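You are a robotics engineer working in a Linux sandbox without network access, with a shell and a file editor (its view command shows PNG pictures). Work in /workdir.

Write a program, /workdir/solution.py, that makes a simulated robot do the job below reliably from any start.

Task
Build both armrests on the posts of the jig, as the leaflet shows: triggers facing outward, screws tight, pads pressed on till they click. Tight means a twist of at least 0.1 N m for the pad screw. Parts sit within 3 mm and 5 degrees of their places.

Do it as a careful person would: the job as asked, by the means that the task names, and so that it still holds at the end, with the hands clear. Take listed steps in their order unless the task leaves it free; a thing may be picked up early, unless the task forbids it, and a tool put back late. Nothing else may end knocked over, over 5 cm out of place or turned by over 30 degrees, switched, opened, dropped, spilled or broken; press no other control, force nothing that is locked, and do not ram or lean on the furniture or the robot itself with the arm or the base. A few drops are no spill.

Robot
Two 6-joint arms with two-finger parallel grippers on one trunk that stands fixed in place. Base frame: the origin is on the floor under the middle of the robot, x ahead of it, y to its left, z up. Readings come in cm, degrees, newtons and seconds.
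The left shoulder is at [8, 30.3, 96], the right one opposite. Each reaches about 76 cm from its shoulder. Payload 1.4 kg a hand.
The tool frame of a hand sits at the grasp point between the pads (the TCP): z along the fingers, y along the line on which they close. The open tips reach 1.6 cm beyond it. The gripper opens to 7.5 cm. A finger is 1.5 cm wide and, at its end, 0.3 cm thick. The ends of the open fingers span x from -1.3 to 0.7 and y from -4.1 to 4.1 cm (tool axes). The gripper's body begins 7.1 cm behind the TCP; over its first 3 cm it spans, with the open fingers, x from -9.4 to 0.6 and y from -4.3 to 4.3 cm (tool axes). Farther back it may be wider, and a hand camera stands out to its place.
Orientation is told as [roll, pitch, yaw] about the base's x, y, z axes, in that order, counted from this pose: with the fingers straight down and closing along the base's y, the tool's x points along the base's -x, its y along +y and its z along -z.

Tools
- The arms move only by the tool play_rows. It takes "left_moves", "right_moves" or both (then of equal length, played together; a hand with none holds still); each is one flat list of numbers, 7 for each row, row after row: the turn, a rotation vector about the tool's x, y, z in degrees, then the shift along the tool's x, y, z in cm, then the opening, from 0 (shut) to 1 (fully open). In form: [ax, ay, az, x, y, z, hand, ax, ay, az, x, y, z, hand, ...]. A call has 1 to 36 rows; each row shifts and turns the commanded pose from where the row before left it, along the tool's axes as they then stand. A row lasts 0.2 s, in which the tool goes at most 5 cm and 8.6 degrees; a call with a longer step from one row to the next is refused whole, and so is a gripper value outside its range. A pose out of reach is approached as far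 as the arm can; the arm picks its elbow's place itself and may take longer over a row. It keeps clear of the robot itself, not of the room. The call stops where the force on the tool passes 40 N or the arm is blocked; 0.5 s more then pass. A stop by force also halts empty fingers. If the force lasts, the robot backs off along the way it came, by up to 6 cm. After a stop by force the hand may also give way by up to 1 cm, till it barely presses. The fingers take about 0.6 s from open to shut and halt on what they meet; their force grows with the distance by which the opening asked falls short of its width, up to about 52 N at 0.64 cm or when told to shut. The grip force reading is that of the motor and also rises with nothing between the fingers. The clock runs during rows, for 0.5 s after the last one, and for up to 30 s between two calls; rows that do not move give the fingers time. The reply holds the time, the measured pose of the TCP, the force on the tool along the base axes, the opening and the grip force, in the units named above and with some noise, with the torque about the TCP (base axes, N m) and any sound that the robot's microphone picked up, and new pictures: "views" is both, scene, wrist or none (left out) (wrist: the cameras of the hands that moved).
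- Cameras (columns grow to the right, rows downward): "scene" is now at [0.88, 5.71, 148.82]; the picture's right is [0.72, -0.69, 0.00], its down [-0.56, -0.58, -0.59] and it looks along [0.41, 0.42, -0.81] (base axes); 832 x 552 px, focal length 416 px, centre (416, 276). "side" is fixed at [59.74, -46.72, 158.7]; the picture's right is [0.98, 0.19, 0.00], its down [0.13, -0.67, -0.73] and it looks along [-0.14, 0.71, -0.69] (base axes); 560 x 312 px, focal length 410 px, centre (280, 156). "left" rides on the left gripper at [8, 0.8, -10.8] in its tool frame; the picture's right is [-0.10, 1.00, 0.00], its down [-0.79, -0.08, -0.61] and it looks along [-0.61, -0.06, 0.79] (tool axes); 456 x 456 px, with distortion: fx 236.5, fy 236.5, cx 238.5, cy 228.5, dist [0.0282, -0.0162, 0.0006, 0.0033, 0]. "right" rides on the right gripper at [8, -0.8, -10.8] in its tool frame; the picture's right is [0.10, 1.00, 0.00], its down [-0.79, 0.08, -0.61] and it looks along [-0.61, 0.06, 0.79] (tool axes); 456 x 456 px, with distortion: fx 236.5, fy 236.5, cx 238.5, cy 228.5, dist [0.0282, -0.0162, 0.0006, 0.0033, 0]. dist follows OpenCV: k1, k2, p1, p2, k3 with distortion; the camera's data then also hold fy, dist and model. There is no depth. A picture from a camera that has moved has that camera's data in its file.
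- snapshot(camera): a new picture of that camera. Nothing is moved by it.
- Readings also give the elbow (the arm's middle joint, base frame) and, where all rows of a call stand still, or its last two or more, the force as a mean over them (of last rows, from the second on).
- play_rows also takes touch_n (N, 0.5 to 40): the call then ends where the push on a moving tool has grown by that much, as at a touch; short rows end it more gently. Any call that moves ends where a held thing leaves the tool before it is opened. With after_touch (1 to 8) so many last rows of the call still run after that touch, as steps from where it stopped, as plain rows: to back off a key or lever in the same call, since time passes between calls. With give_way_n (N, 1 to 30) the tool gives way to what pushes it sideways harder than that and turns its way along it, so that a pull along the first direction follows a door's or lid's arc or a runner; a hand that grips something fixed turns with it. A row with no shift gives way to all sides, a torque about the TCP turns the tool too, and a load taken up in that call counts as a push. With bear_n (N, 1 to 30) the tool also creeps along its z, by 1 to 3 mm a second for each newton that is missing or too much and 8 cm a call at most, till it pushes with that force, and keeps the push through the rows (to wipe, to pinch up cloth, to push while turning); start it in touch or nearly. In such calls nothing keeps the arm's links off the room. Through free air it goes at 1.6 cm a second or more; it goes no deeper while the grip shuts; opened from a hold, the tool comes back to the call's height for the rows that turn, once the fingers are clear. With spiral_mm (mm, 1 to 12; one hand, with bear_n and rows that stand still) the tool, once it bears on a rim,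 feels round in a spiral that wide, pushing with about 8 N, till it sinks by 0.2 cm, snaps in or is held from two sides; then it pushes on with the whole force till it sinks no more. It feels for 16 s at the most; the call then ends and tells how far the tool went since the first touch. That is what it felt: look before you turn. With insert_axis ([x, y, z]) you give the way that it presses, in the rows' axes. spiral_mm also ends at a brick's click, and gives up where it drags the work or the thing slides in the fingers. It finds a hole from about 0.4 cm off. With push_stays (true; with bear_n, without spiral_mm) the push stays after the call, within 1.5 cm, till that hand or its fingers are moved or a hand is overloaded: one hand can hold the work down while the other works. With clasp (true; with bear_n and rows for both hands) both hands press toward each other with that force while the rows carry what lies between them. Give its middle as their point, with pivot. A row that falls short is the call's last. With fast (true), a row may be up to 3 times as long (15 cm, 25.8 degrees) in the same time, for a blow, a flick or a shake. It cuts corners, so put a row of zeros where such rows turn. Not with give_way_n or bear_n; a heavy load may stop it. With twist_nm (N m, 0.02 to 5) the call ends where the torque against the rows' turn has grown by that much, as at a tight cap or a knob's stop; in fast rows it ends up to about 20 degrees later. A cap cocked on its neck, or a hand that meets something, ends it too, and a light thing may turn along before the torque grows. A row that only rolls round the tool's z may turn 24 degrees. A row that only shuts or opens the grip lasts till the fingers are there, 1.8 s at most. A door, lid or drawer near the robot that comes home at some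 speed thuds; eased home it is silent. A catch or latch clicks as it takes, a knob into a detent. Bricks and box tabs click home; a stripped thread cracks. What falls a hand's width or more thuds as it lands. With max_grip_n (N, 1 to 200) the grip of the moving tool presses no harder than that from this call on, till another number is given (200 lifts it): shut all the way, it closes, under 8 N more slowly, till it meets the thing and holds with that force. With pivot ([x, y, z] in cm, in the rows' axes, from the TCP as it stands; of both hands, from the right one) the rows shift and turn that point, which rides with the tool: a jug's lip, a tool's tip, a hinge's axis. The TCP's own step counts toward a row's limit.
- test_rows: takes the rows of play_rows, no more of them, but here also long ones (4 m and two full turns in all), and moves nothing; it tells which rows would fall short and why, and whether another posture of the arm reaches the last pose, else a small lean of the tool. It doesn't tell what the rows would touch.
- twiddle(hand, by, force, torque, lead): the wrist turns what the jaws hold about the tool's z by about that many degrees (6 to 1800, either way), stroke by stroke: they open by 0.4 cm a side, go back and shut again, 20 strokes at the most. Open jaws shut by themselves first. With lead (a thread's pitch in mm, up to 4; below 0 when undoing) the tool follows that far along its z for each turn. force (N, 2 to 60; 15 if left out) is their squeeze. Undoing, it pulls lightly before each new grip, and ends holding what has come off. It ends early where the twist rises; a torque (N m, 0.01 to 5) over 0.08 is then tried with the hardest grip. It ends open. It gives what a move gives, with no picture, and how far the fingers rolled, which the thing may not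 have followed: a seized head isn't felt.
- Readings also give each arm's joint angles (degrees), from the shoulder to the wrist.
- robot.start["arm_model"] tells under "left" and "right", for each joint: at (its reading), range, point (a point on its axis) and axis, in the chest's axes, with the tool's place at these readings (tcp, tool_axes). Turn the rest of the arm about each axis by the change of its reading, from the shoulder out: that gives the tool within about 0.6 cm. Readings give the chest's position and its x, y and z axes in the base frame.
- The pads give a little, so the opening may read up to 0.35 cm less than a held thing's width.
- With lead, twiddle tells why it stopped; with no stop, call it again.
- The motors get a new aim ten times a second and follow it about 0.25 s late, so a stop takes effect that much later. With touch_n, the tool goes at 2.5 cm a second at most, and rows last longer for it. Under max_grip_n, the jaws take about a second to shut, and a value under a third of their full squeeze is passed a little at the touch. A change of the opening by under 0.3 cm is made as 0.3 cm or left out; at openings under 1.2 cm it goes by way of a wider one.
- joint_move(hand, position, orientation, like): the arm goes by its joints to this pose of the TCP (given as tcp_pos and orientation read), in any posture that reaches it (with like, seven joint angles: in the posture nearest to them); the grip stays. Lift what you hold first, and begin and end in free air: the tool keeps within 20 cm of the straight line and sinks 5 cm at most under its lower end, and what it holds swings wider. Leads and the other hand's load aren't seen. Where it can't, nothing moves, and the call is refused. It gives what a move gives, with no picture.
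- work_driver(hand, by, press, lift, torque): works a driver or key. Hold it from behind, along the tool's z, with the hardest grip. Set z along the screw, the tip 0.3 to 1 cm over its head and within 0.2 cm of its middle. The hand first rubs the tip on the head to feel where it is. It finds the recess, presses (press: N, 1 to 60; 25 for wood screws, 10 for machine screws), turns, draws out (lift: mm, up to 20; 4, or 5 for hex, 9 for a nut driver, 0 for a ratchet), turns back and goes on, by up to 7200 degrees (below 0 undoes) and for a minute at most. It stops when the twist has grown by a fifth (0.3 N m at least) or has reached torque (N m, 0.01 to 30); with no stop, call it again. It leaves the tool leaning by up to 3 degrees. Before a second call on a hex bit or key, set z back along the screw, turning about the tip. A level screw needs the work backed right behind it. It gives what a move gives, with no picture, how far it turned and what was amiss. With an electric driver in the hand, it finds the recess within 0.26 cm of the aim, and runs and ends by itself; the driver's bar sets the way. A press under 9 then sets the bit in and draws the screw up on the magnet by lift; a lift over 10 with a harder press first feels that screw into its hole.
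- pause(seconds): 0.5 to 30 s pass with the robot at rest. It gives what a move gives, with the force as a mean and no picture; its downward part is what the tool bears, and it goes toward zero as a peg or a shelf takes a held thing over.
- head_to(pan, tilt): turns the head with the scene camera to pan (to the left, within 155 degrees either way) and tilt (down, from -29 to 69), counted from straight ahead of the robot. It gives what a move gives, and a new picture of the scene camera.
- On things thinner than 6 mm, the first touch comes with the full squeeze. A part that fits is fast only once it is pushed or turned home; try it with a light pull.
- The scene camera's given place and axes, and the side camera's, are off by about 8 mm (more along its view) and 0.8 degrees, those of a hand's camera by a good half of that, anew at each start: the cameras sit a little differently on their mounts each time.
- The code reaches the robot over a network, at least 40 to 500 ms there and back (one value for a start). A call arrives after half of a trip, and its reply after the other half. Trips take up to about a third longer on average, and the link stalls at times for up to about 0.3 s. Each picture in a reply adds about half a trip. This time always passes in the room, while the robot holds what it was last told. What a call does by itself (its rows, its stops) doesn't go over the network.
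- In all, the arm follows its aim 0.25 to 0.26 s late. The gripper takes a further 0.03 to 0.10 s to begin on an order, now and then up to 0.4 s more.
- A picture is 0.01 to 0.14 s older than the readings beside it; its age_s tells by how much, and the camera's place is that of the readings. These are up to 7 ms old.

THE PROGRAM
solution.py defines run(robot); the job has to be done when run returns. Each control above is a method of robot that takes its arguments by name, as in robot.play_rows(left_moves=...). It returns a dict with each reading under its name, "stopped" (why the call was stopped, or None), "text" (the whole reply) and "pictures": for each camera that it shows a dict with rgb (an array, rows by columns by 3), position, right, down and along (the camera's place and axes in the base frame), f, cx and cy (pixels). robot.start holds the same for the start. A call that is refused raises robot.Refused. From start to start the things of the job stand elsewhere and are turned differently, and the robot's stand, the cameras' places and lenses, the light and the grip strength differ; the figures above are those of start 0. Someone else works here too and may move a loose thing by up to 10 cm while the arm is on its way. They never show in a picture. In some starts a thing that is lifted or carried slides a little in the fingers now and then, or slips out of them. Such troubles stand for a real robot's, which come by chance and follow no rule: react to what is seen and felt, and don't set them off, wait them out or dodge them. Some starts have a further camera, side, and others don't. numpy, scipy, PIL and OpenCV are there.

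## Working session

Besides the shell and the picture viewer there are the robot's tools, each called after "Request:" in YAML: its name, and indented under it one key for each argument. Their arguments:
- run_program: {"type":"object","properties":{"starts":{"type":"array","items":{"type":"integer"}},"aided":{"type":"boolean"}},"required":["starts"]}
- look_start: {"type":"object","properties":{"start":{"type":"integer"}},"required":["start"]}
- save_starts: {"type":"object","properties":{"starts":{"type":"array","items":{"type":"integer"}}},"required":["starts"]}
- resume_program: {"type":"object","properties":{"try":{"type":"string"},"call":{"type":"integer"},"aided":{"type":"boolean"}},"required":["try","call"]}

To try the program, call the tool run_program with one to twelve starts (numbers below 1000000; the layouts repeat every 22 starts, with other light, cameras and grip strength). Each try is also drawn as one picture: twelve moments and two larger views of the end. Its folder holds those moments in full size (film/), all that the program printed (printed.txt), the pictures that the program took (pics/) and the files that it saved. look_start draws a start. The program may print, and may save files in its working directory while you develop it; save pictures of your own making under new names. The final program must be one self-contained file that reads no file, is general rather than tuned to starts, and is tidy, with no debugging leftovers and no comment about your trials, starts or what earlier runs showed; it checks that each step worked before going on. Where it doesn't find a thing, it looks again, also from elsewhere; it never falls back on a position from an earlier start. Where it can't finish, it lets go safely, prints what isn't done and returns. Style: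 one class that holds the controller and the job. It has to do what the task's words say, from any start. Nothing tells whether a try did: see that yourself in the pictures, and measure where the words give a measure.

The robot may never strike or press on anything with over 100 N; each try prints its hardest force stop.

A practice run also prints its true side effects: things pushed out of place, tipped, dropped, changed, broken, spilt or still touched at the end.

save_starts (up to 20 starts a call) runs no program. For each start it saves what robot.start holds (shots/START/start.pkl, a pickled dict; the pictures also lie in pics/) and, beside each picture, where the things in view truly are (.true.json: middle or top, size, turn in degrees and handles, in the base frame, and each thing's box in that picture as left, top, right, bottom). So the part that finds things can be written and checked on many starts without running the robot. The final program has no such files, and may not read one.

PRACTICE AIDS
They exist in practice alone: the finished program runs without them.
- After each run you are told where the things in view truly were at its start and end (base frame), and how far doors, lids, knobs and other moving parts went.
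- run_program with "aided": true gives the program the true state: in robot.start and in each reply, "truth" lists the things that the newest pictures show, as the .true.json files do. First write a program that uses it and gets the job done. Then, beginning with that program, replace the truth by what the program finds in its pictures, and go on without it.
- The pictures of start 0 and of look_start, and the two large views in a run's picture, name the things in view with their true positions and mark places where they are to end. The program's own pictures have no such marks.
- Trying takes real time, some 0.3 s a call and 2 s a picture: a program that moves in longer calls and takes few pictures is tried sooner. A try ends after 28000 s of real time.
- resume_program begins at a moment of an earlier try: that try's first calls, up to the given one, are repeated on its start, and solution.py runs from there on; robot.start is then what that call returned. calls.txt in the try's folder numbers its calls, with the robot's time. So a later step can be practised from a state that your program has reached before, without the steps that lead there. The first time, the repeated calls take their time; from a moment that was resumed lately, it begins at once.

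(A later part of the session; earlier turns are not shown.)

```bash
cd /workdir; cat sim.py; cat x17.py; cat ed.py; cat sm.py
```

```text
# offline run of the planner alone, with ideal handling
from lay import *
import time
def parts(D):
    out=[]
    for t in D.truth:
        k=KIND.get(t['name'])
        if k in RESTS:
            if k=='screw' and t['centre'][2]>74.5 and t['tilt']>40: continue
            b=body(k,flat(*t['centre'][:2],t['yaw'] or 0)@RESTS[k][int(k=='screw' and t['tilt']>120)][0]);b.loose=b.sure=True;b.score=1;out.append(b)
    return out
class Sim(Dev):
    def note(s,*a,**k):
        if a[0]=='MOVE': s.story.append('%s%s%s%.1f'%(a[1][:2],a[3][0].upper(),'=' if a[5] else '~' if a[6] else '>',a[4]))
        if a[0]=='GATHER': s.story.append('G')
    def look_at(s,t): return None,t
    def rider(s,*a): return 0
    def survey(s): pass
    def locate(s,*a,**k): return True
    def pick(s,arm,t,g): s.now=t;s.picked.append((t.kind,arm.name,t.pose.copy(),g))
    def put_down(s,arm,pose): s.now.pose=pose
    def insert(s,arm,seat,rel):
        t=s.now;t.pose=t.usual=seat.host.pose@shift(z=seat.part.stand)@seat.offset;t.loose=False;seat.post.parts[seat.name]=t
def setup(s,jitter=0,seed=0):
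    D=scene(s);D.__class__=Sim;D.things+=parts(D);D.story=[];D.picked=[]
    D.posts=[Record(side=side,parts={},plan={},driven={},tight=set()) for side in (1,-1)]
    for post,kind in itertools.product(D.posts,('column','plate')):
        seat=D.seats(kind,post)[0];post.plan[kind]=body(kind,seat.host.pose@seat.offset)
    return D
def play(D):
    for kind in STEPS:
        n=0
        while D.open_seats(kind):
            if not D.loose(kind):
                seat=D.open_seats(kind)[0];t=body(kind,seat.host.pose@seat.offset);seat.post.parts[seat.name]=t;D.things.append(t);D.story.append('('+kind[:2]+')');continue
            try: D.mount(kind)
            except Trouble as e:
                t=max(D.loose(kind),key=lambda t:t.tries);D.story.append('!!%s %s'%(e,fmt(t.pose[:2,3])));n+=1
                if t.tries>2 or n>3: D.forget(t)
if __name__=='__main__':
    for s in map(int,sys.argv[1:]):
        t0=time.time();D=setup(s);play(D);print(s,*D.story,'[%.0fs]'%(time.time()-t0),flush=True)
from devb import *
def which(robot):
    return min(range(22),key=lambda s:norm(np.array(pickle.load(open(f'/workdir/shots/{s}/start.pkl','rb'))['left_joint angles']+pickle.load(open(f'/workdir/shots/{s}/start.pkl','rb'))['right_joint angles'])-(list(robot.start['left_joint angles'])+list(robot.start['right_joint angles']))))
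def true_screw(D,p,r=25):
    T=[t for c in('left','right') for t in D.call('snapshot',camera=c)['truth'] if t['name']=='pad screw']
    return T
def twisted(D,F,low):
    PARTS['screw'].squeeze=F;rng=np.random.default_rng(1)
    D.set_up();D.take_inventory()
    while time.time()-D.t0<2300:
        try:
            D.free_hands()
            S=[t for t in D.loose('screw') if t.sure and t.pose[2,2]>0 and t.tries<90]
            if not S: D.survey();D.locate('screw',1);continue
            view,t=D.look_at(min(S,key=lambda t:norm(t.pose[:2,3]-[36,0])))
            if t is None: continue
            tw=rng.choice([62,72,80,90,100,108,118])*rng.choice([1,-1]);rest=RESTS['screw'][0][0]
            G=[]
            for tilt in (rng.choice([-15,5,20,35]),):
              for w in (tw,tw+180):
                g=grasp(inv(rest)@pinch(0.25,0,0.06,0,tilt),0.95,twists=(0,));tool=t.pose@g.pose;tips=apply(tool,FINGERTIPS)
                g.approach=inv(t.pose)@shift(*tips)@rot(Z,w)@shift(*-tips)@tool;g.opening=2.7;G.append(g)
            c=D.pick_costs(t,G)
            if not np.isfinite(c.min()): t.tries+=12;continue
            a,k=np.unravel_index(c.argmin(),c.shape);arm=list(D.arms.values())[a];g=G[k]
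            g.approach=inv(t.pose)@shift(z=low-0.06)@t.pose@g.approach;p0=t.pose[:3,3].copy()
            T0=min([x for x in D.seen_truth.values() if x['name']=='pad screw'],key=lambda x:norm(np.array(x['centre'][:2])-p0[:2]))['centre']
            before=[x['centre'] for x in D.seen_truth.values() if x['name']=='pad screw']
            try:
                D.pick(arm,t,g);w=arm.width
                st=D.staging_poses(t);D.put_down(arm,st[D.best_pose(arm,shift(z=0.2)@st,3.2)]);D.note('XOK',abs(tw),tilt,w)
            except Trouble as e:
                T=[x for x in D.call('snapshot',camera='scene')['truth']+D.call('snapshot',camera=arm.name)['truth'] if x['name']=='pad screw' and x['centre'] not in before]
                D.note('XFAIL',abs(tw),tilt,e,T0,[(round(norm(np.array(x['centre'])-T0),1)) for x in T])
        except Trouble as e: D.note('XT',e)
def trunk(D):
    D.set_up();rng=np.random.default_rng(0);out=[]
    for name in ('right','left'):
        arm=D.arms[name];D.park(D.other(arm));D.travel(arm,shift(38,12*arm.side,92)@FINGERS_DOWN)
        for opening in (7.5,2):
          D.jaws(arm,opening)
          for n in range(70):
            while True:
                y=rng.uniform(-15,45)*arm.side;P=pinch(30,y,74.3,rng.uniform(-180,180),rng.uniform(-35,48))
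                poses=shift(x=-0.5*np.arange(34))@P;q=inverse(arm.nominal,poses)
                gap=box_gap(place_beads(poses,BULK),*TRUNK)
                k=np.argmax(gap<-3) or 33
                if gap[0]>0.5 and gap[k]<0 and joint_room(q[:k+1]).min()>0: break
            path=np.concatenate([[forward(arm.nominal,arm.aim)],[shift(z=8)@P],poses[:k+1]]);st=to_step(inv(path[:-1])@path[1:])
            r=D.robot.test_rows(**{name+'_moves':[float(v) for s in st for v in(*s[3:],*s[:3],opening/7.5)]})
            out.append((name,opening,poses[:k+1],gap[:k+1],r['text']))
    pickle.dump(out,open('trunk.pkl','wb'))
def run(robot):
    D=Dev(robot);s=which(robot);D.note('START',s,os.getcwd())
    try:
        if s==2: trunk(D)
        else: twisted(D,*{8:(4,0.06),20:(4,-0.12),1:(30,-0.12),10:(10,0.06),19:(30,0.06),17:(10,0.5)}[s])
    except Halt: pass
    except Exception: D.note('FAILED',traceback.format_exc()[-700:])
    finally: D.save()
def sub(p,a,b):
    p='/workdir/src/'+p;s=open(p).read();assert a in s,(p,a);open(p,'w').write(s.replace(a,b))
def between(p,a,b,new):
    p='/workdir/src/'+p;s=open(p).read();i=s.index(a);j=s.index(b,i) if b else len(s);open(p,'w').write(s[:i]+new+s[j:])
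import sys,glob,re
# compact summary of runs
for d in sorted(sum((glob.glob('runs/%s'%a) or glob.glob('runs/%s_*'%a) for a in sys.argv[1:]),[]),key=lambda d:(d[:8],int(d.split('start')[-1]))):
    out=[];L=open(d+'/notes.txt').read().split('\n');m0=0;dips=0
    for k,l in enumerate(L):
        w=l.split()
        if len(w)<2 or not w[0].isdigit(): continue
        n=w[0]
        if w[1]=='MOVE':
            m0=int(n);dips=0;arm='L' if ' left ' in l else 'R'
            if ' None ' in l: out.append('%s>%s'%(w[2][:2],'~'*(' True ' in l)))
        elif w[1] in('probed','bit','pad'): dips+=1
        elif w[1]=='INSERTED':
            sh,a,b=[float(x) for x in re.findall(r'-?[\d.]+',l.split(w[2])[1])[:3]]
            odd=sh<(0.5 if w[2]=='screw' else 0.75) or a>dict(screw=.2,pad=.2).get(w[2],.11)
            out.append('%s%s%d/%d%s'%(w[2][:2],arm,dips,int(n)-m0,'(@%s %.2f %.2f %.2f)'%(n,sh,a,b) if odd else ''));dips=0
        elif w[1]=='TIGHT': out.append('T%d'%dips);dips=0
        elif w[1]=='rubbed': out.append('r')
        elif w[1]=='GATHER': out.append('G')
        elif w[1]=='NARROW': out.append('N@'+n)
        elif w[1]=='tipped': out.append('tip@'+n)
        elif w[1]=='TROUBLE': out.append('\n   !!%s %s\n  '%(n,' '.join(w[2:])[:90]))
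        elif w[1]=='!!' and w[3]!='None' : out.append('stop@%s(%s)'%(n,' '.join(w[3:])[15:70]))
        elif w[1]=='!!' and 'click' not in l: out.append('%s@%s'%(w[-1].strip("']"),n))
        elif w[1]=='CHECKPOINT' and w[2]=='inventory': out.append('inv%s'%n)
        elif w[1]=='FAILED': out.append('\n   FAILED@%s %s'%(n,' / '.join(x.strip() for x in L[k+1:] if x.strip() and not x[0].isdigit() and '^' not in x and '~' not in x)[-260:]))
        elif w[1] in('HALTED','DONE','GAVEUP'): out.append(w[1])
        elif w[1]=='END': out.append('@'+' '.join([n]+w[2:]))
    print(d[5:].replace('_start','_')+':',*out)
```

```bash
cd /workdir; cat src/b2_models.py src/b4_detect.py
```

```text
# ---------------------------------------------------------------- how things look: lists of convex pieces

def prism(x0, x1, y0, y1, z0, z1, corner=0.0, bevel=0.0):
    """Corners of a box with rounded upright edges and rounded rims."""
    arc = np.radians(np.linspace(0, 90, 6 if corner > 0.5 else 4 if corner else 1))
    rims = [(bevel * (1 - np.sin(a)), bevel * (1 - np.cos(a))) for a in np.radians([0, 30, 60, 90] if bevel else [0])]
    return np.array([[(x1 if sx > 0 else x0) - sx * (corner - (corner - inset) * np.cos(a)),
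                      (y1 if sy > 0 else y0) - sy * (corner - (corner - inset) * np.sin(a)), z]
                     for rise, inset in rims for z in (z0 + rise, z1 - rise)
                     for sx in (1, -1) for sy in (1, -1) for a in arc])


def disc(x, y, z, radius):
    a = np.linspace(0, 2 * np.pi, 24, endpoint=False)
    return np.c_[x + radius * np.cos(a), y + radius * np.sin(a), np.full(24, z)]


def rod(x, y, z0, z1, radius, top_radius=None):
    return np.vstack([disc(x, y, z0, radius), disc(x, y, z1, top_radius or radius)])


def piece(*corners, outline=True, solid=True):
    """A convex solid, or a flat mark on one. Solids hide what lies behind them."""
    points = np.vstack(corners)
    solid = solid and np.linalg.svd(points - points.mean(0), compute_uv=False)[2] > 1e-6
    planes = np.unique(ConvexHull(points).equations.round(4), axis=0) if solid else None
    centre = (points.min(0) + points.max(0)) / 2
    return Record(points=points, planes=planes, outline=outline, centre=centre, radius=norm(points - centre).max())


def slab(x0, x1, y0, y1, z0, z1, corner=0.0):
    """A box whose top face shows against its sides."""
    return [piece(prism(x0, x1, y0, y1, z0, z1, corner)), piece(prism(x0, x1, y0, y1, z1, z1, corner))]


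def post_pieces(side):
    top = prism(-1.61, 1.61, 6.29, 7.71, 9.5, 9.5) * [1, side, 1]
    holes = [piece(disc(0, z, 7.92 * side, 0.22)[:, [0, 2, 1]]) for z in np.linspace(3.96, 8.38, 5)]
    return [piece(prism(-1.8, 1.8, 6.1, 7.91, 1.96, 9.04) * [1, side, 1], top), piece(top)] + holes


def column_pieces():
    walls = [(-1.89, 1.89, 1.22, 4.79, 6, 8.4), (1.13, 1.89, 0.74, 1.3, 6, 8.4), (-1.89, -1.13, -0.1, 1.3, 6, 8.4), (-1.89, 1.89, -0.1, 1.3, 6, 6.8)]
    return ([piece(prism(-1.5, 1.5, -2.39, 2.39, 0, 6, 0.2)), piece(prism(-1.89, 1.89, -4.79, 4.79, 6, 8.4), solid=False),
             piece(prism(-1.13, 1.13, -1.22, 1.22, 8.4, 8.4)), piece(disc(0, 3.6, 8.4, 0.31)), piece(disc(0, -3.6, 8.4, 0.31))]
            + [piece(prism(*wall) * [1, side, 1], outline=False) for wall in walls for side in (1, -1)])


def finger_pieces():
    levels = [np.array([[0.61, 0, z], [0.61, thick, z], [back, inner, z], [back, inner + 0.26, z]])
              for z, thick, back, inner in [(1.47, 0.25, -0.43, 0), (1.14, 0.34, -0.8, 0), (-0.06, 0.55, -1.76, 0),
                                            (-1.26, 0.75, -2.87, 0.07), (-2.46, 1.23, -4.16, 0.19)]]
    return [piece(upper, lower, outline='rim') for upper, lower in zip(levels, levels[1:])]


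PAD_TOP = prism(-2.77, 2.77, -10.01, 10.01, -1, PAD_HEIGHT, 1.79, 0.84)
SHINY = ('spring', 'screw')
MODELS = {
    'jig': (slab(-6, 6, -12.5, 12.5, 0.1, 1.35) + slab(-4, 4, -1.17, 1.17, 2.2, 2.65) + slab(-14.03, -11.02, -8, 8, 0, 1.55)
            + [piece(prism(-2.15, 2.15, -7.9, 7.9, 1.5, 1.96)), piece(prism(-5.73, -4.46, -2.27, 2.27, 1.5, 1.5))]
            + [piece(disc(x, y, 1.47, 0.39)) for x in (-4.8, 4.8) for y in (-11.32, 11.32)]
            + [piece(disc(x, 0, 2.65, 0.39)) for x in (-3.1, 3.1)]
            + [piece(disc(-12.52, y, 1.55, 0.28)) for y in (-5.4, -1.8, 1.8, 5.4)] + post_pieces(1) + post_pieces(-1)),
    'column': column_pieces(),
    'trigger': slab(-2.43, -0.28, -1.19, 1.19, 0, 1.45) + [
        piece(prism(-0.28, 0.92, -0.68, 0.68, 0, 1.45)), piece(prism(0.92, 2.43, -1.18, 1.18, 0, 1.45, 0.25, 0.25)),
        piece(disc(-1.35, 0, 1.45, 0.65))],
    'spring': [piece(rod(0, 0, 0, 1.82, 0.59))],
    'plate': [piece(prism(-1.98, 1.98, -7, 7, 0, 0.2)), piece(prism(-1.98, -1.78, -7, 7, 0, 1.08)), piece(prism(1.78, 1.98, -7, 7, 0, 1.08)),
              piece(disc(0, 0, 0.2, 0.72)), piece(disc(0, 3.6, 0.2, 0.41)), piece(disc(0, -3.6, 0.2, 0.41))],
    'screw': [piece(rod(0, 0, 0, 0.32, 0.47), disc(0, 0, 0.44, 0.2), outline='rim'),
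              piece(rod(0, 0, -1.25, 0, 0.245), disc(0, 0, -1.4, 0.13), outline='rim')],
    'pad': [piece(PAD_TOP[PAD_TOP[:, 2] > 1], prism(-2.77, 2.77, -10.01, 10.01, 0, 0, 1.79))],
    'driver': [piece(prism(-2.1, 2.1, -2.09, 2.09, 11.4, 22, 0.59, 0.56)), piece(rod(0, 0, 8.77, 9.58, 0.68, 1.45), disc(0, 0, 11.4, 1.45)),
               piece(rod(0, 0, 0.89, 8.8, 0.32), disc(0, 0, 0.04, 0.07)),
               piece(prism(-2.91, -1.2, -0.38, 0.38, 9.99, 10.85)), piece(prism(1.2, 2.08, -0.38, 0.38, 9.99, 10.85))],
    'holder': slab(-3.24, 3.7, -13.71, 5.22, 0, 7.04) + [piece(disc(0, 0, 7.04, 0.37)), piece(rod(0, -8.5, 7.5, 19.6, 1.5), outline=False)],
    'block': [],
    'finger': finger_pieces(),
    'finger base': [piece(prism(-4.2, 0.7, 0, 1.3, -2.6, -2.6), prism(-7.4, 0.7, 0, 2.3, -4.6, -4.6), outline=False),
                    piece(prism(-9.6, 0.8, 0, 2.5, -6.4, -4.6), outline=False)],
    'palm': [piece(prism(-9.7, 0.9, -4.6, 4.6, -8.8, -5.2), outline=False), piece(rod(-4.4, 0, -20, -8.8, 3.2), outline=False)],
    'camera': [piece(prism(7, 10.4, -2.2, 2.2, -13.7, -10.3), outline=False), piece(prism(-2, 8, -1, 1, -12.7, -11.5), outline=False)],
    'upper arm': [piece(prism(-4.5, 4.5, -5.5, 5.5, -4, 31), outline=False)],
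    'forearm': [piece(prism(-10, 0, -5, 5, -3, 8), prism(-9.5, -2.5, -4.5, 4.5, 8, 28), outline=False)],
    'wrist': [piece(prism(-4, 4, -4.5, 4.5, -3, 11), outline=False), piece(prism(-9.7, -4, -3, 3, 4.4, 10.4), outline=False)],
}



# ---------------------------------------------------------------- finding loose parts

# Colour against the mat, its spread, and the cell size (cm) at which a part is searched for.
LOOKS = {
    'pad': ([0.16, 0.13, -1.15], [0.05, 0.06, 0.4], 0.5),
    'column': ([0.16, 0.13, -0.95], [0.05, 0.06, 0.5], 0.4),
    'plate': ([0.21, -0.1, 0.05], [0.045, 0.08, 0.55], 0.3),
    'trigger': ([0.72, -0.43, -0.5], [0.17, 0.22, 0.6], 0.2),
    'screw': ([0.21, -0.14, -0.2], [0.06, 0.07, 0.7], 0.1),
    'spring': ([0.15, 0.06, -0.3], [0.05, 0.06, 0.9], 0.1),
}
YELLOW = -0.5


def likeness(colour, kind):
    """How much of each colour is that of a part; small parts are seen blended with the mat."""
    mean, spread = np.float32(LOOKS[kind][:2])
    share = np.clip(colour[..., :1] / mean[0], 0, 1) if kind in SHINY else np.float32([1])
    return share[..., 0] / (1 + (((colour - share * mean) / spread) ** 2).sum(-1) ** 2 / 25)


def silhouettes(view, items, margin):
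    mask = np.zeros(view.rgb.shape[:2], np.uint8)
    for item in items:
        local = inv(world(view.camera)) @ world(item)
        for part in MODELS[item.kind]:
            corners = apply(local, part.points)
            if corners[:, 2].min() > 1:
                cv2.fillConvexPoly(mask, cv2.convexHull(pixels(view, corners).round().astype(np.int32)), 1)
    return cv2.dilate(mask, np.ones((2 * margin + 1,) * 2))


def stencil(kind, pose, eye, middle, cell, half):
    """Weights that favour a part's silhouette, as the eye sees it on a level plane, and those of a band round it."""
    mask = np.zeros((2 * half + 1,) * 2, np.uint8)
    for part in MODELS[kind]:
        rays = apply(pose, part.points) - eye
        corners = (eye + rays * (middle[2] - eye[2]) / np.minimum(rays[:, 2:], -1) - middle)[:, :2] / cell + half
        cv2.fillConvexPoly(mask, cv2.convexHull((16 * corners).round().astype(np.int32)), 1, shift=4)
    band = cv2.dilate(mask, cv2.getStructuringElement(cv2.MORPH_ELLIPSE, (9, 9))) - cv2.dilate(mask, np.ones((3, 3)))
    return np.float32(mask / mask.sum()), np.float32(band / max(band.sum(), 1))


def detect(view, kind, known, centre, reach, count, rests=1):
    """The likeliest poses of a kind of part on the table near a place, as (score, pose), best first."""
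    cell, eye = LOOKS[kind][2], world(view.camera)[:3, 3]
    corners = np.vstack([part.points for part in MODELS[kind]])
    size = np.ptp(corners, axis=0)
    height = TABLE + (0.4 if kind == 'screw' else size[2] / 2)
    half = int(0.75 * size.max() / cell) + 6
    steps = np.arange(-int(reach / cell) - 2 * half, int(reach / cell) + 2 * half + 1) * cell
    spots = np.dstack([*np.meshgrid(centre[0] + steps, centre[1] + steps), np.full((len(steps),) * 2, height)])
    uv = project(view, spots.reshape(-1, 3)).reshape(len(steps), -1, 2).astype(np.float32)
    covered = silhouettes(view, known + view.robot_parts, 2) > 0
    alike = likeness(view.colour, kind)
    busy = np.maximum(alike, (0.9 if kind in SHINY else 0.5) * np.clip(view.colour[..., 0] / 0.15, 0, 1))
    busy *= np.clip((view.colour[..., 1] - YELLOW) / 0.2, 0, 1) if kind in SHINY else 1
    alike, busy = (cv2.remap(np.float32(np.where(covered, 0.15, layer)), uv, None, cv2.INTER_LINEAR, borderValue=0.15)
                   for layer in (alike, busy))
    width = np.sqrt(size.min() * size.max()) / cell
    blobs = cv2.GaussianBlur(alike, (0, 0), 0.3 * width) - cv2.GaussianBlur(busy, (0, 0), 0.9 * width)
    blobs[norm(spots[..., :2] - centre[:2]) > reach] = 0

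    def match(at, rest, yaw, slack):
        window = tuple(slice(k - half - slack, k + half + slack + 1) for k in at)
        inside, band = stencil(kind, flat(*spots[at][:2], yaw) @ rest, eye, spots[at], cell, half)
        scores = cv2.matchTemplate(alike[window], inside, cv2.TM_CCORR) - cv2.matchTemplate(busy[window], band, cv2.TM_CCORR)
        _, score, _, place = cv2.minMaxLoc(scores)
        return score, (at[0] + place[1] - slack, at[1] + place[0] - slack), rest, yaw

    found = []
    for _ in range(count):
        seed = np.unravel_index(blobs.argmax(), blobs.shape)
        if blobs[seed] < 0.06:
            break
        best = max((match(seed, rest, yaw, half // 2) for rest, period in RESTS[kind][:rests] for yaw in range(0, period, 12)), key=first)
        for turn in (6, 3, 2):
            best = max((match(best[1], best[2], best[3] + k * turn, half // 6) for k in (-2, -1, 0, 1, 2)), key=first)
        found.append((best[0], flat(*spots[best[1]][:2], best[3]) @ best[2]))
        blobs[norm(spots - spots[seed]) < 0.6 * size.min() + 0.3] = 0
        blobs[(abs(apply(inv(found[-1][1]), spots)[..., :2]) < size[:2] / 2 + 0.2 * size.max() + 0.4).all(-1)
              & (norm(spots[..., :2] - found[-1][1][:2, 3]) < size.max())] = 0
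    found.sort(key=first, reverse=True)
    return [(score, pose) for k, (score, pose) in enumerate(found)
            if all(norm(pose[:2, 3] - better[:2, 3]) > 0.8 * size.min() + 0.3 for _, better in found[:k])]


def loosened(kind, pose, sigma, pivot=None, parent=None):
    """A body that a fit may shift and turn about a pivot."""
    pivot = pose if pivot is None else pivot
    return body(kind, inv(pivot) @ pose, body('block', pivot, parent, sigma))


def resting(kind, pose, spread=0.6, turn=6):
    """A body that may slide and turn on the table."""
    part = loosened(kind, pose, [spread, spread, 0.04, 0.15, 0.15, turn], shift(*pose[:3, 3]))
    part.loose = True
    return part


def brightness(view, pose, points):
    uv = project(view, apply(pose, points)).astype(np.float32)
    return cv2.remap(view.colour[..., 2], uv[None], None, cv2.INTER_LINEAR, borderMode=cv2.BORDER_REPLICATE)[0]


def turned_right(view, kind, pose):
    """Of a pose and its half turn, the one in which a column's slot or a trigger's cup lies where the picture has it."""
    def evidence(option):
        if kind == 'column':
            gap, wall = ([[x, y, 8.4] for x in (1.35, 1.5, 1.65) for y in ys] for ys in (np.linspace(-0.5, 0.5, 5), (-2, -1.6, 1.6, 2)))
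        else:
            gap, wall = disc(-1.35, 0, 1.45, 0.35), disc(-1.35, 0, 1.45, 0.9)
        return abs(brightness(view, option, gap) - np.median(brightness(view, option, wall))).mean()

    return max(pose, pose @ rot(Z, 180), key=evidence) if kind in ('column', 'trigger') else pose


def recognise(view, kind, pose, known):
    """Fit a part's outline from a rough pose; returns the pose, and the share of the outline that lies on edges."""
    part = resting(kind, turned_right(view, kind, pose), turn=20 if kind == 'screw' else 6)
    seen, share = fit([(view, part)], known + [part], (3, 3, 2, 2) if kind in SHINY else (6, 5, 4, 3, 2, 2), 3)[0]
    return turned_right(view, kind, world(part)), share * (seen > 10)


def in_view(view, points, others, margin=0.5):
    uv = project(view, points)
    inside = (uv > 30).all(1) & (uv < np.array(view.rgb.shape[1::-1]) - 30).all(1)
    return inside & ~hidden(points, world(view.camera)[:3, 3], [(item, margin) for item in others + view.robot_parts])


def clutter(view, plate, others):
    """How strongly something stands out against the floor of a plate, and where along the plate that is."""
    x, y = np.meshgrid(np.arange(-1.6, 1.65, 0.1), np.arange(-6.8, 6.85, 0.1))
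    floor = np.c_[x.ravel(), y.ravel(), np.full(x.size, 0.2)]
    grey = brightness(view, plate.pose, floor).reshape(x.shape)
    plain = np.minimum(np.hypot(x, y) - 0.72, np.hypot(x, abs(y) - 3.6) - 0.41) > 0.25
    plain &= in_view(view, apply(plate.pose, floor), others, 0.3).reshape(x.shape)
    odd = plain * np.minimum(abs(grey - median_filter(grey, (55, 1), mode='mirror')), 0.5)
    odd = cv2.GaussianBlur(odd, (0, 0), 3.5, borderType=cv2.BORDER_CONSTANT)
    return odd.max(), y.ravel()[odd.argmax()]


def patches(view, mask, least, height):
    """For each patch of at least so many pixels in a mask, where its rays meet a level plane."""
    _, labels, stats, _ = cv2.connectedComponentsWithStats(mask.astype(np.uint8))
    return [on_plane(view, np.argwhere(labels == k)[:, ::-1], height) for k in np.nonzero(stats[1:, 4] >= least)[0] + 1]


def zone(pose, *boxes):
    """Room that the arms keep out of."""
    item = body('block', pose)
    item.boxes = boxes
    return item
```

```bash
cd /workdir; cp -r src src_v7; cat lay.py; python3 - <<'E'
from ed import *
sub('b1_shapes.py','''    approach: the tool's pose at the pick, if the part is to be let go in another"""
    return Record(pose=pose, approach=pose if approach is None else approach, width=width, opening=width + 0.9, cost=cost, release=release, twists=twists)''',
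'''    approach: the tool's pose at the pick, if the part is to be let go in another"""
    approach, opening, squeeze = pose if approach is None else approach, width + 0.9, None
    return Record(**locals())''')
between('b1_shapes.py','def twisted_grasps',None,'''def twisted_grasps(thing):
    """The rough grasps of a thing as it lies, each with all its twists."""
    for rough in ROUGH_GRASPS[thing.kind]:
        tool = thing.pose @ rough.approach
        tips = apply(tool, FINGERTIPS)
        if abs(tool[2, 1]) < 0.1 and tool[2, 2] < -0.3:
            for twist in rough.twists:
                angle, option = np.radians(abs(twist)), Record(**vars(rough))
                option.approach = inv(thing.pose) @ shift(*tips) @ rot(Z, twist) @ shift(*-tips) @ tool
                if thing.kind in SHINY:
                    span, cost = rough.width + 0.9 * (thing.kind == 'screw') * np.sin(angle), 0.3 * np.sin(angle)
                else:
                    span, cost = min(rough.width / np.cos(angle) + 1.6 * np.tan(angle), FULL_OPENING - 0.9), 1.4 * angle
                if thing.kind == 'screw' and thing.pose[2, 2] > 0 and np.sin(angle) > 0.75:
                    # Pinched from end to end, a screw would shoot away: the fingers take the rim of its head.
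                    option.pose = option.approach = inv(thing.pose) @ shift(z=0.44) @ thing.pose @ option.approach
                    option.squeeze, cost = 10, 0.7
                option.opening, option.cost = round(span + 0.9, 1), rough.cost + cost
                yield option
''')
sub('f_job.py','self.jaws(arm, 0, PARTS[kind].squeeze)','self.jaws(arm, 0, grasp.squeeze or PARTS[kind].squeeze)')
sub('a_geo.py','''BULK = np.vstack([GRIPPER] + [beads([x, -y, z], [x, y, z], 2, 0) for x, y, z in ((0.7, 4.1, 1.6), (0.7, 6, -5.1), (-9.4, 6, -5.1))])
''','')
sub('a_geo.py','''def place_beads(''','''def bulk(opening=FULL_OPENING):
    """Spheres on the gripper's body, and the corners of its fingers."""
    corners = ((0.7, opening / 2 + 0.35, 1.6), (0.7, opening / 2 + 2.25, -5.1), (-9.4, opening / 2 + 2.25, -5.1))
    return np.vstack([GRIPPER] + [beads([x, -y, z], [x, y, z], 2, 0) for x, y, z in corners])


def place_beads(''')
sub('a_geo.py','''    return (apply(tool, BULK[:, :3])[..., 2] - BULK[:, 3]).min(-1) - TABLE''','''    spheres = place_beads(tool, bulk())
    return (spheres[..., 2] - spheres[..., 3]).min(-1) - TABLE''')
sub('c_motion.py','''        hand, links = self.body(arm, q, arm.width if opening is None else opening)
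''','''        opening = arm.width if opening is None else opening
        hand, links = self.body(arm, q, opening)
''')
sub('c_motion.py','q - arm.offset), BULK)','q - arm.offset), bulk(opening))')
E
grep -n BULK src/*.py; cat off2.py
```

```text
from dv import *
import json
JIGS={s:(56,-3,0) for s in range(22)};JIGS.update({0:(48.6,37.3,45),18:(48.6,37.3,45),3:(56,27,0),4:(61,2,0),6:(56,7,0),7:(56,-8,0),9:(61,-8,0),12:(61,-13,0),13:(56,7,0),14:(55.6,2,0),16:(56,7,0),20:(56,-8,0),21:(56,17,0)})
def truth(s):
    T={}
    for f in glob.glob(f'/workdir/shots/{s}/pics/*.true.json'):
        d=json.load(open(f));L=d if isinstance(d,list) else [v for v in d.values() if isinstance(v,list)][0]
        for t in L: T[t['name'],tuple(t['centre'])]=t
    return list(T.values())
def scene(s):
    class R: start=pickle.load(open(f'/workdir/shots/{s}/start.pkl','rb'))
    D=Dev(R);T=truth(s)
    D.jig=body('jig',flat(*JIGS[s]));h=D.jig.pose@shift(14.25,-15.8)
    D.holder=body('holder',h);D.driver=body('driver',h@DRIVER_STOWED)
    D.things=[D.jig,zone(D.jig.pose,*SURROUNDINGS),D.holder,D.driver]
    for a in D.arms.values(): a.read=PARKED.copy()
    D.truth=T
    return D
def assembled(D,kinds=('column','trigger','spring','plate')):
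    D.posts=[Record(side=s,parts={}) for s in (1,-1)]
    for k in kinds:
        for p in D.posts:
            s=D.seats(k,p)[0];t=body(k,s.host.pose@s.offset);p.parts[k]=t;D.things.append(t)
from dv import *
import devb
class R: start={}
def load(state): return Dev(R,state)
def restore(D,L,i,cams):
    """put D into the state at log index i, with pictures from neighbouring snapshots"""
    for h,a in D.arms.items():
        s=L[i][3][h];a.read=s['read'];a.slack=s['slack'];a.base=s['base'];a.width=s['width'];a.offset=s['offset']
    D.reply={'pictures':{k:v for j in cams for k,v in L[j][2]['pictures'].items()}}
def pairs(L): return [i for i in range(1,len(L)-1) if L[i][0]==L[i+1][0]=='snapshot' and L[i-1][0]!='snapshot']
def view_at(D,L,i):
    restore(D,L,i,[i]);n=[k for k in L[i][2]['pictures'] if k in('left','right')][0]
    return D.views(D.arms[n])[0]
def loadrun(run,state):
    f=sorted(glob.glob('runs/%s/state_%s*.pkl'%(run,state)))[0];D=load(f);D.out=sys.stdout
    return D,pickle.load(open('runs/%s/log.pkl'%run,'rb'))
```

```bash
cd /workdir; cat > t_nudge.py <<'E'
from sim import *
rng=np.random.default_rng(0)
def options(D,thing,p,n=60000,table=False):
    out=[]
    for arm in D.arms.values():
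        outward=np.degrees(np.arctan2(p[1]-30*arm.side,p[0]-6))
        T=rot(Z,outward+rng.uniform(-70,70,n))@rot(Y,-rng.uniform(0,90,n))@FINGERS_DOWN@rot(Z,rng.uniform(-120,120,n))
        tip=apply(T,[0.1,0,1.5]);low=apply(T,np.array([[x,y,1.55] for x in(.65,-.45) for y in(-.3,.3)]))[...,2].min(-1)
        T[:,:3,3]=np.c_[p[0]-tip[:,0],p[1]-tip[:,1],p[2]-low]
        q=inverse(arm,T);ok=joint_room(q)>0;q,T=q[ok][:1500],T[ok][:1500]
        if not len(q): continue
        gap=np.concatenate([D.clearance(arm,q[k:k+150],0,[thing],table=False,partner=False) for k in range(0,len(q),150)])
        good=gap>0.3
        tilt=np.degrees(np.arccos(-T[:,2,2]))
        if good.any():
            k=np.argmax(np.minimum(gap,1.5)+0.1*np.minimum(joint_room(q),12))
            print(arm.name,p,'n',ok.sum(),good.sum(),'tilt',tilt[good].min().round(),tilt[good].max().round(),'best',q[k],gap[k],tilt[k])
        else: print(arm.name,p,'none',ok.sum(),gap.max())
D=setup(0)
for t in D.loose('pad'): print(t.pose[:3,3],yaw_of(t.pose))
t=max(D.loose('pad'),key=lambda t:t.pose[0,3])
for x,y in ((0,8),(0,-8),(1.5,8),(1.5,-8),(-1.5,8),(-1.5,-8)): options(D,t,apply(t.pose,[x,y,2.72]))
D=setup(4)
t=max(D.loose('screw'),key=lambda t:t.pose[0,3]);print(t.pose[:3,3],yaw_of(t.pose))
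for dx,dy in((0,-1.5),(0,0),(0,1.5),(0,4),(0,8),(1.5,0)): options(D,t,t.pose[:3,3]*[1,1,0]+[dx,dy,74.1])
E
python3 t_nudge.py
```

```text
[14.4 65.3 74. ] 147.0
[79.4 14.6 74. ] 148.0
left [75.16  7.82 76.72] n 9856 372 tilt 46.0 76.0 best [ 19.34  78.06  48.21  -7.07 108.29  60.33] 1.5415246764045492 62.41158637609254
left [73.89  8.61 76.72] n 12593 461 tilt 41.0 77.0 best [ 22.13  75.52  56.26 -10.63  94.24 -79.84] 2.9200909002354543 58.94811859573365
left [82.37 22.18 76.72] none 1058 -0.6114034980504357
left [76.43  7.02 76.72] n 6958 309 tilt 51.0 75.0 best [14.65 83.44 43.97 -9.95 90.26 88.6 ] 1.5101615098812033 62.545364819330686
[ 48.16 -20.5   74.48] -49.0
left [ 48.16 -22.    74.1 ] n 20284 322 tilt 30.0 62.0 best [ 53.11  70.65  58.54   4.96 110.46  65.21] 1.6237460097914531 49.26809840945507
right [ 48.16 -22.    74.1 ] n 42943 925 tilt 0.0 60.0 best [ 17.27  35.06 120.77  -1.9   91.84 -72.91] 1.6219299839238002 26.125271747304616
left [ 48.16 -20.5   74.1 ] n 22521 349 tilt 26.0 63.0 best [ 55.17  68.25  67.78   0.77  94.2  -98.15] 1.771522234133343 43.36576646892223
right [ 48.16 -20.5   74.1 ] n 43030 943 tilt 0.0 61.0 best [ 15.7   48.47  87.16  36.63 105.94  38.85] 1.955619647847519 17.67045827184199
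left [ 48.16 -19.    74.1 ] n 24723 373 tilt 24.0 62.0 best [46.07 66.78 65.02  7.09 92.25 75.12] 3.4431831409503735 41.157313095080696
right [ 48.16 -19.    74.1 ] n 43398 972 tilt 0.0 62.0 best [14.41 53.05 78.6  42.38 90.11  2.42] 3.6029123377949372 5.965515240247616
left [ 48.16 -16.5   74.1 ] n 28225 480 tilt 21.0 63.0 best [ 50.11  72.42  45.51  28.51 106.28  36.18] 2.436843927738572 36.877157715857024
right [ 48.16 -16.5   74.1 ] n 43707 988 tilt 0.0 63.0 best [ 17.59  50.1   83.7   39.73  78.5  -52.31] 5.0495406792724316 13.176078800712824
left [ 48.16 -12.5   74.1 ] n 33221 549 tilt 14.0 61.0 best [ 50.11  76.01  36.32  48.2   92.63 -71.44] 1.6242215300880432 19.6468021971864
right [ 48.16 -12.5   74.1 ] n 44294 1009 tilt 0.0 63.0 best [21.9  59.03 66.93 50.36 94.88 27.21] 1.8404633403300694 6.114826729552954
left [ 49.66 -20.5   74.1 ] n 20636 328 tilt 31.0 62.0 best [ 48.01  67.53  74.1  -13.75  71.97 -87.71] 1.505411274704997 54.283210832104814
right [ 49.66 -20.5   74.1 ] n 43692 919 tilt 0.0 63.0 best [ 13.65  57.26  70.61  48.41  88.53 -20.05] 1.6435460361596883 4.001822116377692
```

```bash
cd /workdir; python3 - <<'E'
s=open('t_nudge.py').read()
s=s[:s.index('D=setup(0)')]+'''D=setup(0)
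t=max(D.loose('pad'),key=lambda t:t.pose[0,3])
for x,y,z in ((2.5,8,2.4),(3.5,8,2),(3.5,8,1)): options(D,t,apply(t.pose@rot(Z,180),[x,-y,z]))
D=setup(4)
t=body('screw',flat(68,8.5,0)@RESTS['screw'][0][0]);print(D.jig.pose[:3,3],[(x.kind,fmt(x.pose[:2,3])) for x in D.things if x.loose])
for dx,dy in((0,-1.5),(0,0),(0,1.5),(0,4),(0,8),(1.5,0)): options(D,t,t.pose[:3,3]*[1,1,0]+[dx,dy,74.1],200000)
'''
open('t_nudge.py','w').write(s)
E
python3 t_nudge.py; ls runs | grep -E "start(4|26|0|22)$"
```

```text
left [77.28  6.49 76.4 ] n 4925 236 tilt 54.0 75.0 best [ 19.    86.81  36.01  -3.09 106.86  95.96] 1.7346442417787953 61.66647959923708
left [78.13  5.96 76.  ] n 2463 101 tilt 61.0 73.0 best [ 18.8   91.51  31.87  -9.87 105.41  88.95] 1.005196909168162 67.38435702918393
left [78.13  5.96 75.  ] n 1827 3 tilt 66.0 66.0 best [ 18.63  94.17  28.62  -8.35  76.9  -93.5 ] 0.10955170182619156 66.2358443728725
[61.  2. 74.] [('column', '[58 28]'), ('trigger', '[37 5.40]'), ('spring', '[49 28]'), ('plate', '[36 20]'), ('column', '[63 -35]'), ('trigger', '[46 14]'), ('spring', '[37 -11]'), ('plate', '[57 -25]'), ('screw', '[48 -21]'), ('pad', '[42 46]'), ('screw', '[43 20]'), ('screw', '[47 -8.93]'), ('pad', '[47 -36]')]
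left [68.4  7.  74.1] none 70527 -0.008710716446415745
right [68.4  7.  74.1] none 30813 -0.48356339565040707
left [68.4  8.5 74.1] none 73960 -0.0404257253491096
right [68.4  8.5 74.1] none 25211 -0.9200163243533128
left [68.4 10.  74.1] none 76753 0.09272902594949052
right [68.4 10.  74.1] none 19431 -1.356734859687515
left [68.4 12.5 74.1] none 81224 0.27222102450927743
right [68.4 12.5 74.1] none 8708 -2.0988773832654215
left [68.4 16.5 74.1] n 87151 63 tilt 24.0 54.0 best [ 9.85 68.49 57.16 12.16 85.4  15.11] 1.6736978559045659 42.39104611449123
left [69.9  8.5 74.1] n 65098 2 tilt 42.0 48.0 best [10.98 81.75 36.58 16.7  70.67 43.59] 0.3980776668356721 48.11335069300613
right [69.9  8.5 74.1] none 16042 -1.4227959558508674
014_start0
015_start4
054_start4
056_start22
056_start26
057_start22
058_start22
059_start22
060_start26
```

```bash
cd /workdir; cat > t_n2.py <<'E'
from sim import *
rng=np.random.default_rng(0)
D=setup(4)
t=body('screw',flat(68,8.5,0)@RESTS['screw'][0][0])
D.things=[x for x in D.things if not x.loose]
def poses(A,p,op,side):
    T=rot(Z,A[:,0])@rot(Y,-A[:,1])@FINGERS_DOWN@rot(Z,A[:,2])
    tip=apply(T,[0.1,side*(op/2+.15),1.5]);low=apply(T,np.array([[x,side*(op/2+y),1.55] for x in(.65,-.45) for y in(0,.3)]))[...,2].min(-1)
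    T[:,:3,3]=np.c_[p[0]-tip[:,0],p[1]-tip[:,1],p[2]-low];return T
def merit(arm,A,ps,op,side):
    m=np.full(len(A),9.)
    for p in ps:
        T=poses(A,p,op,side);q=inverse(arm,T);r=joint_room(q);m=np.minimum(m,np.where(r>0,9,-9+0*r))
        low=place_beads(T,hand_beads(op))[:,:2*len(FINGER)];m=np.where((low[...,2]-low[...,3]).min(-1)>74.1,m,-9)
        ok=np.nonzero(m>-1)[0][:600];m[np.setdiff1d(np.arange(len(A)),ok)]=-9
        if len(ok): m[ok]=np.minimum(m[ok],np.concatenate([D.clearance(arm,q[ok[k:k+150]],op,table=False,partner=False) for k in range(0,len(ok),150)]))
    return m
for ps in ([(68,7.3,74.35)],[(68,7.3,74.35),(68,10,74.35),(68,14,74.35)],[(68.3,7.3,74.6),(68.3,14,74.6)]):
  for op,side in((0,1),(4,1),(4,-1),(7.5,1),(7.5,-1)):
    arm=D.arms['left']
    A=np.c_[rng.uniform(-110,60,6000),rng.uniform(0,80,6000),rng.uniform(-180,180,6000)]
    for s in (10,6,3,2,1):
        m=merit(arm,A,ps,op,side);B=A[np.argsort(-m)[:20]];A=np.vstack([B,(B[None]+rng.normal(0,s,(15,20,3))).reshape(-1,3)])
    print(len(ps),op,side,m.max().round(2),B[0],inverse(arm,poses(B[:1],ps[0],op,side))[0],flush=True)
E
time python3 t_n2.py
```

```text
1 0 1 0.08 [ -48.18   39.65 -116.77] [10.33 86.34 26.79 33.66 66.95 85.87]
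1 4 1 -0.01 [ -44.74   43.53 -113.79] [10.44 85.02 29.23 27.63 67.16 87.47]
1 4 -1 -0.23 [ 5.16 46.   90.24] [ 29.02  86.88  24.17  28.37 113.83 -64.99]
1 7.5 1 -0.1 [ -41.5    46.84 -110.01] [10.69 82.91 32.81 21.79 68.06 87.81]
1 7.5 -1 -0.32 [ 6.35 50.66 85.59] [ 28.77  84.47  28.42  22.17 116.42 -61.55]
3 0 1 0.1 [ -48.74   39.36 -118.63] [10.28 87.29 24.79 35.21 66.76 87.06]
3 4 1 -0.02 [ -44.19   42.58 -111.32] [10.73 87.02 24.22 31.28 68.09 85.36]
3 4 -1 -0.33 [-52.91  50.99  -4.24] [ 12.    85.46  25.34  26.19  59.41 -24.37]
3 7.5 1 -0.09 [ -42.16   46.02 -109.9 ] [10.72 85.63 26.61 26.27 67.95 86.9 ]
3 7.5 -1 -0.5 [-48.89  51.66  11.18] [ 12.33  82.49  30.69  21.37  62.15 -35.88]
2 0 1 0.39 [ -49.02   40.47 -119.59] [10.03 87.53 24.53 34.39 65.9  87.97]
2 4 1 0.24 [ -46.38   45.74 -112.57] [ 9.93 86.55 26.69 27.22 64.82 85.3 ]
2 4 -1 -0.18 [-52.03  51.58  -4.18] [ 11.95  84.81  26.54  24.68  59.71 -23.42]
2 7.5 1 0.13 [ -43.47   47.94 -108.45] [10.36 86.58 25.05 25.5  66.07 84.85]
2 7.5 -1 -0.2 [-51.28  53.95   9.81] [ 11.5   84.17  28.05  21.23  58.85 -35.92]
real	0m6.471s
user	0m6.088s
sys	0m0.485s
```

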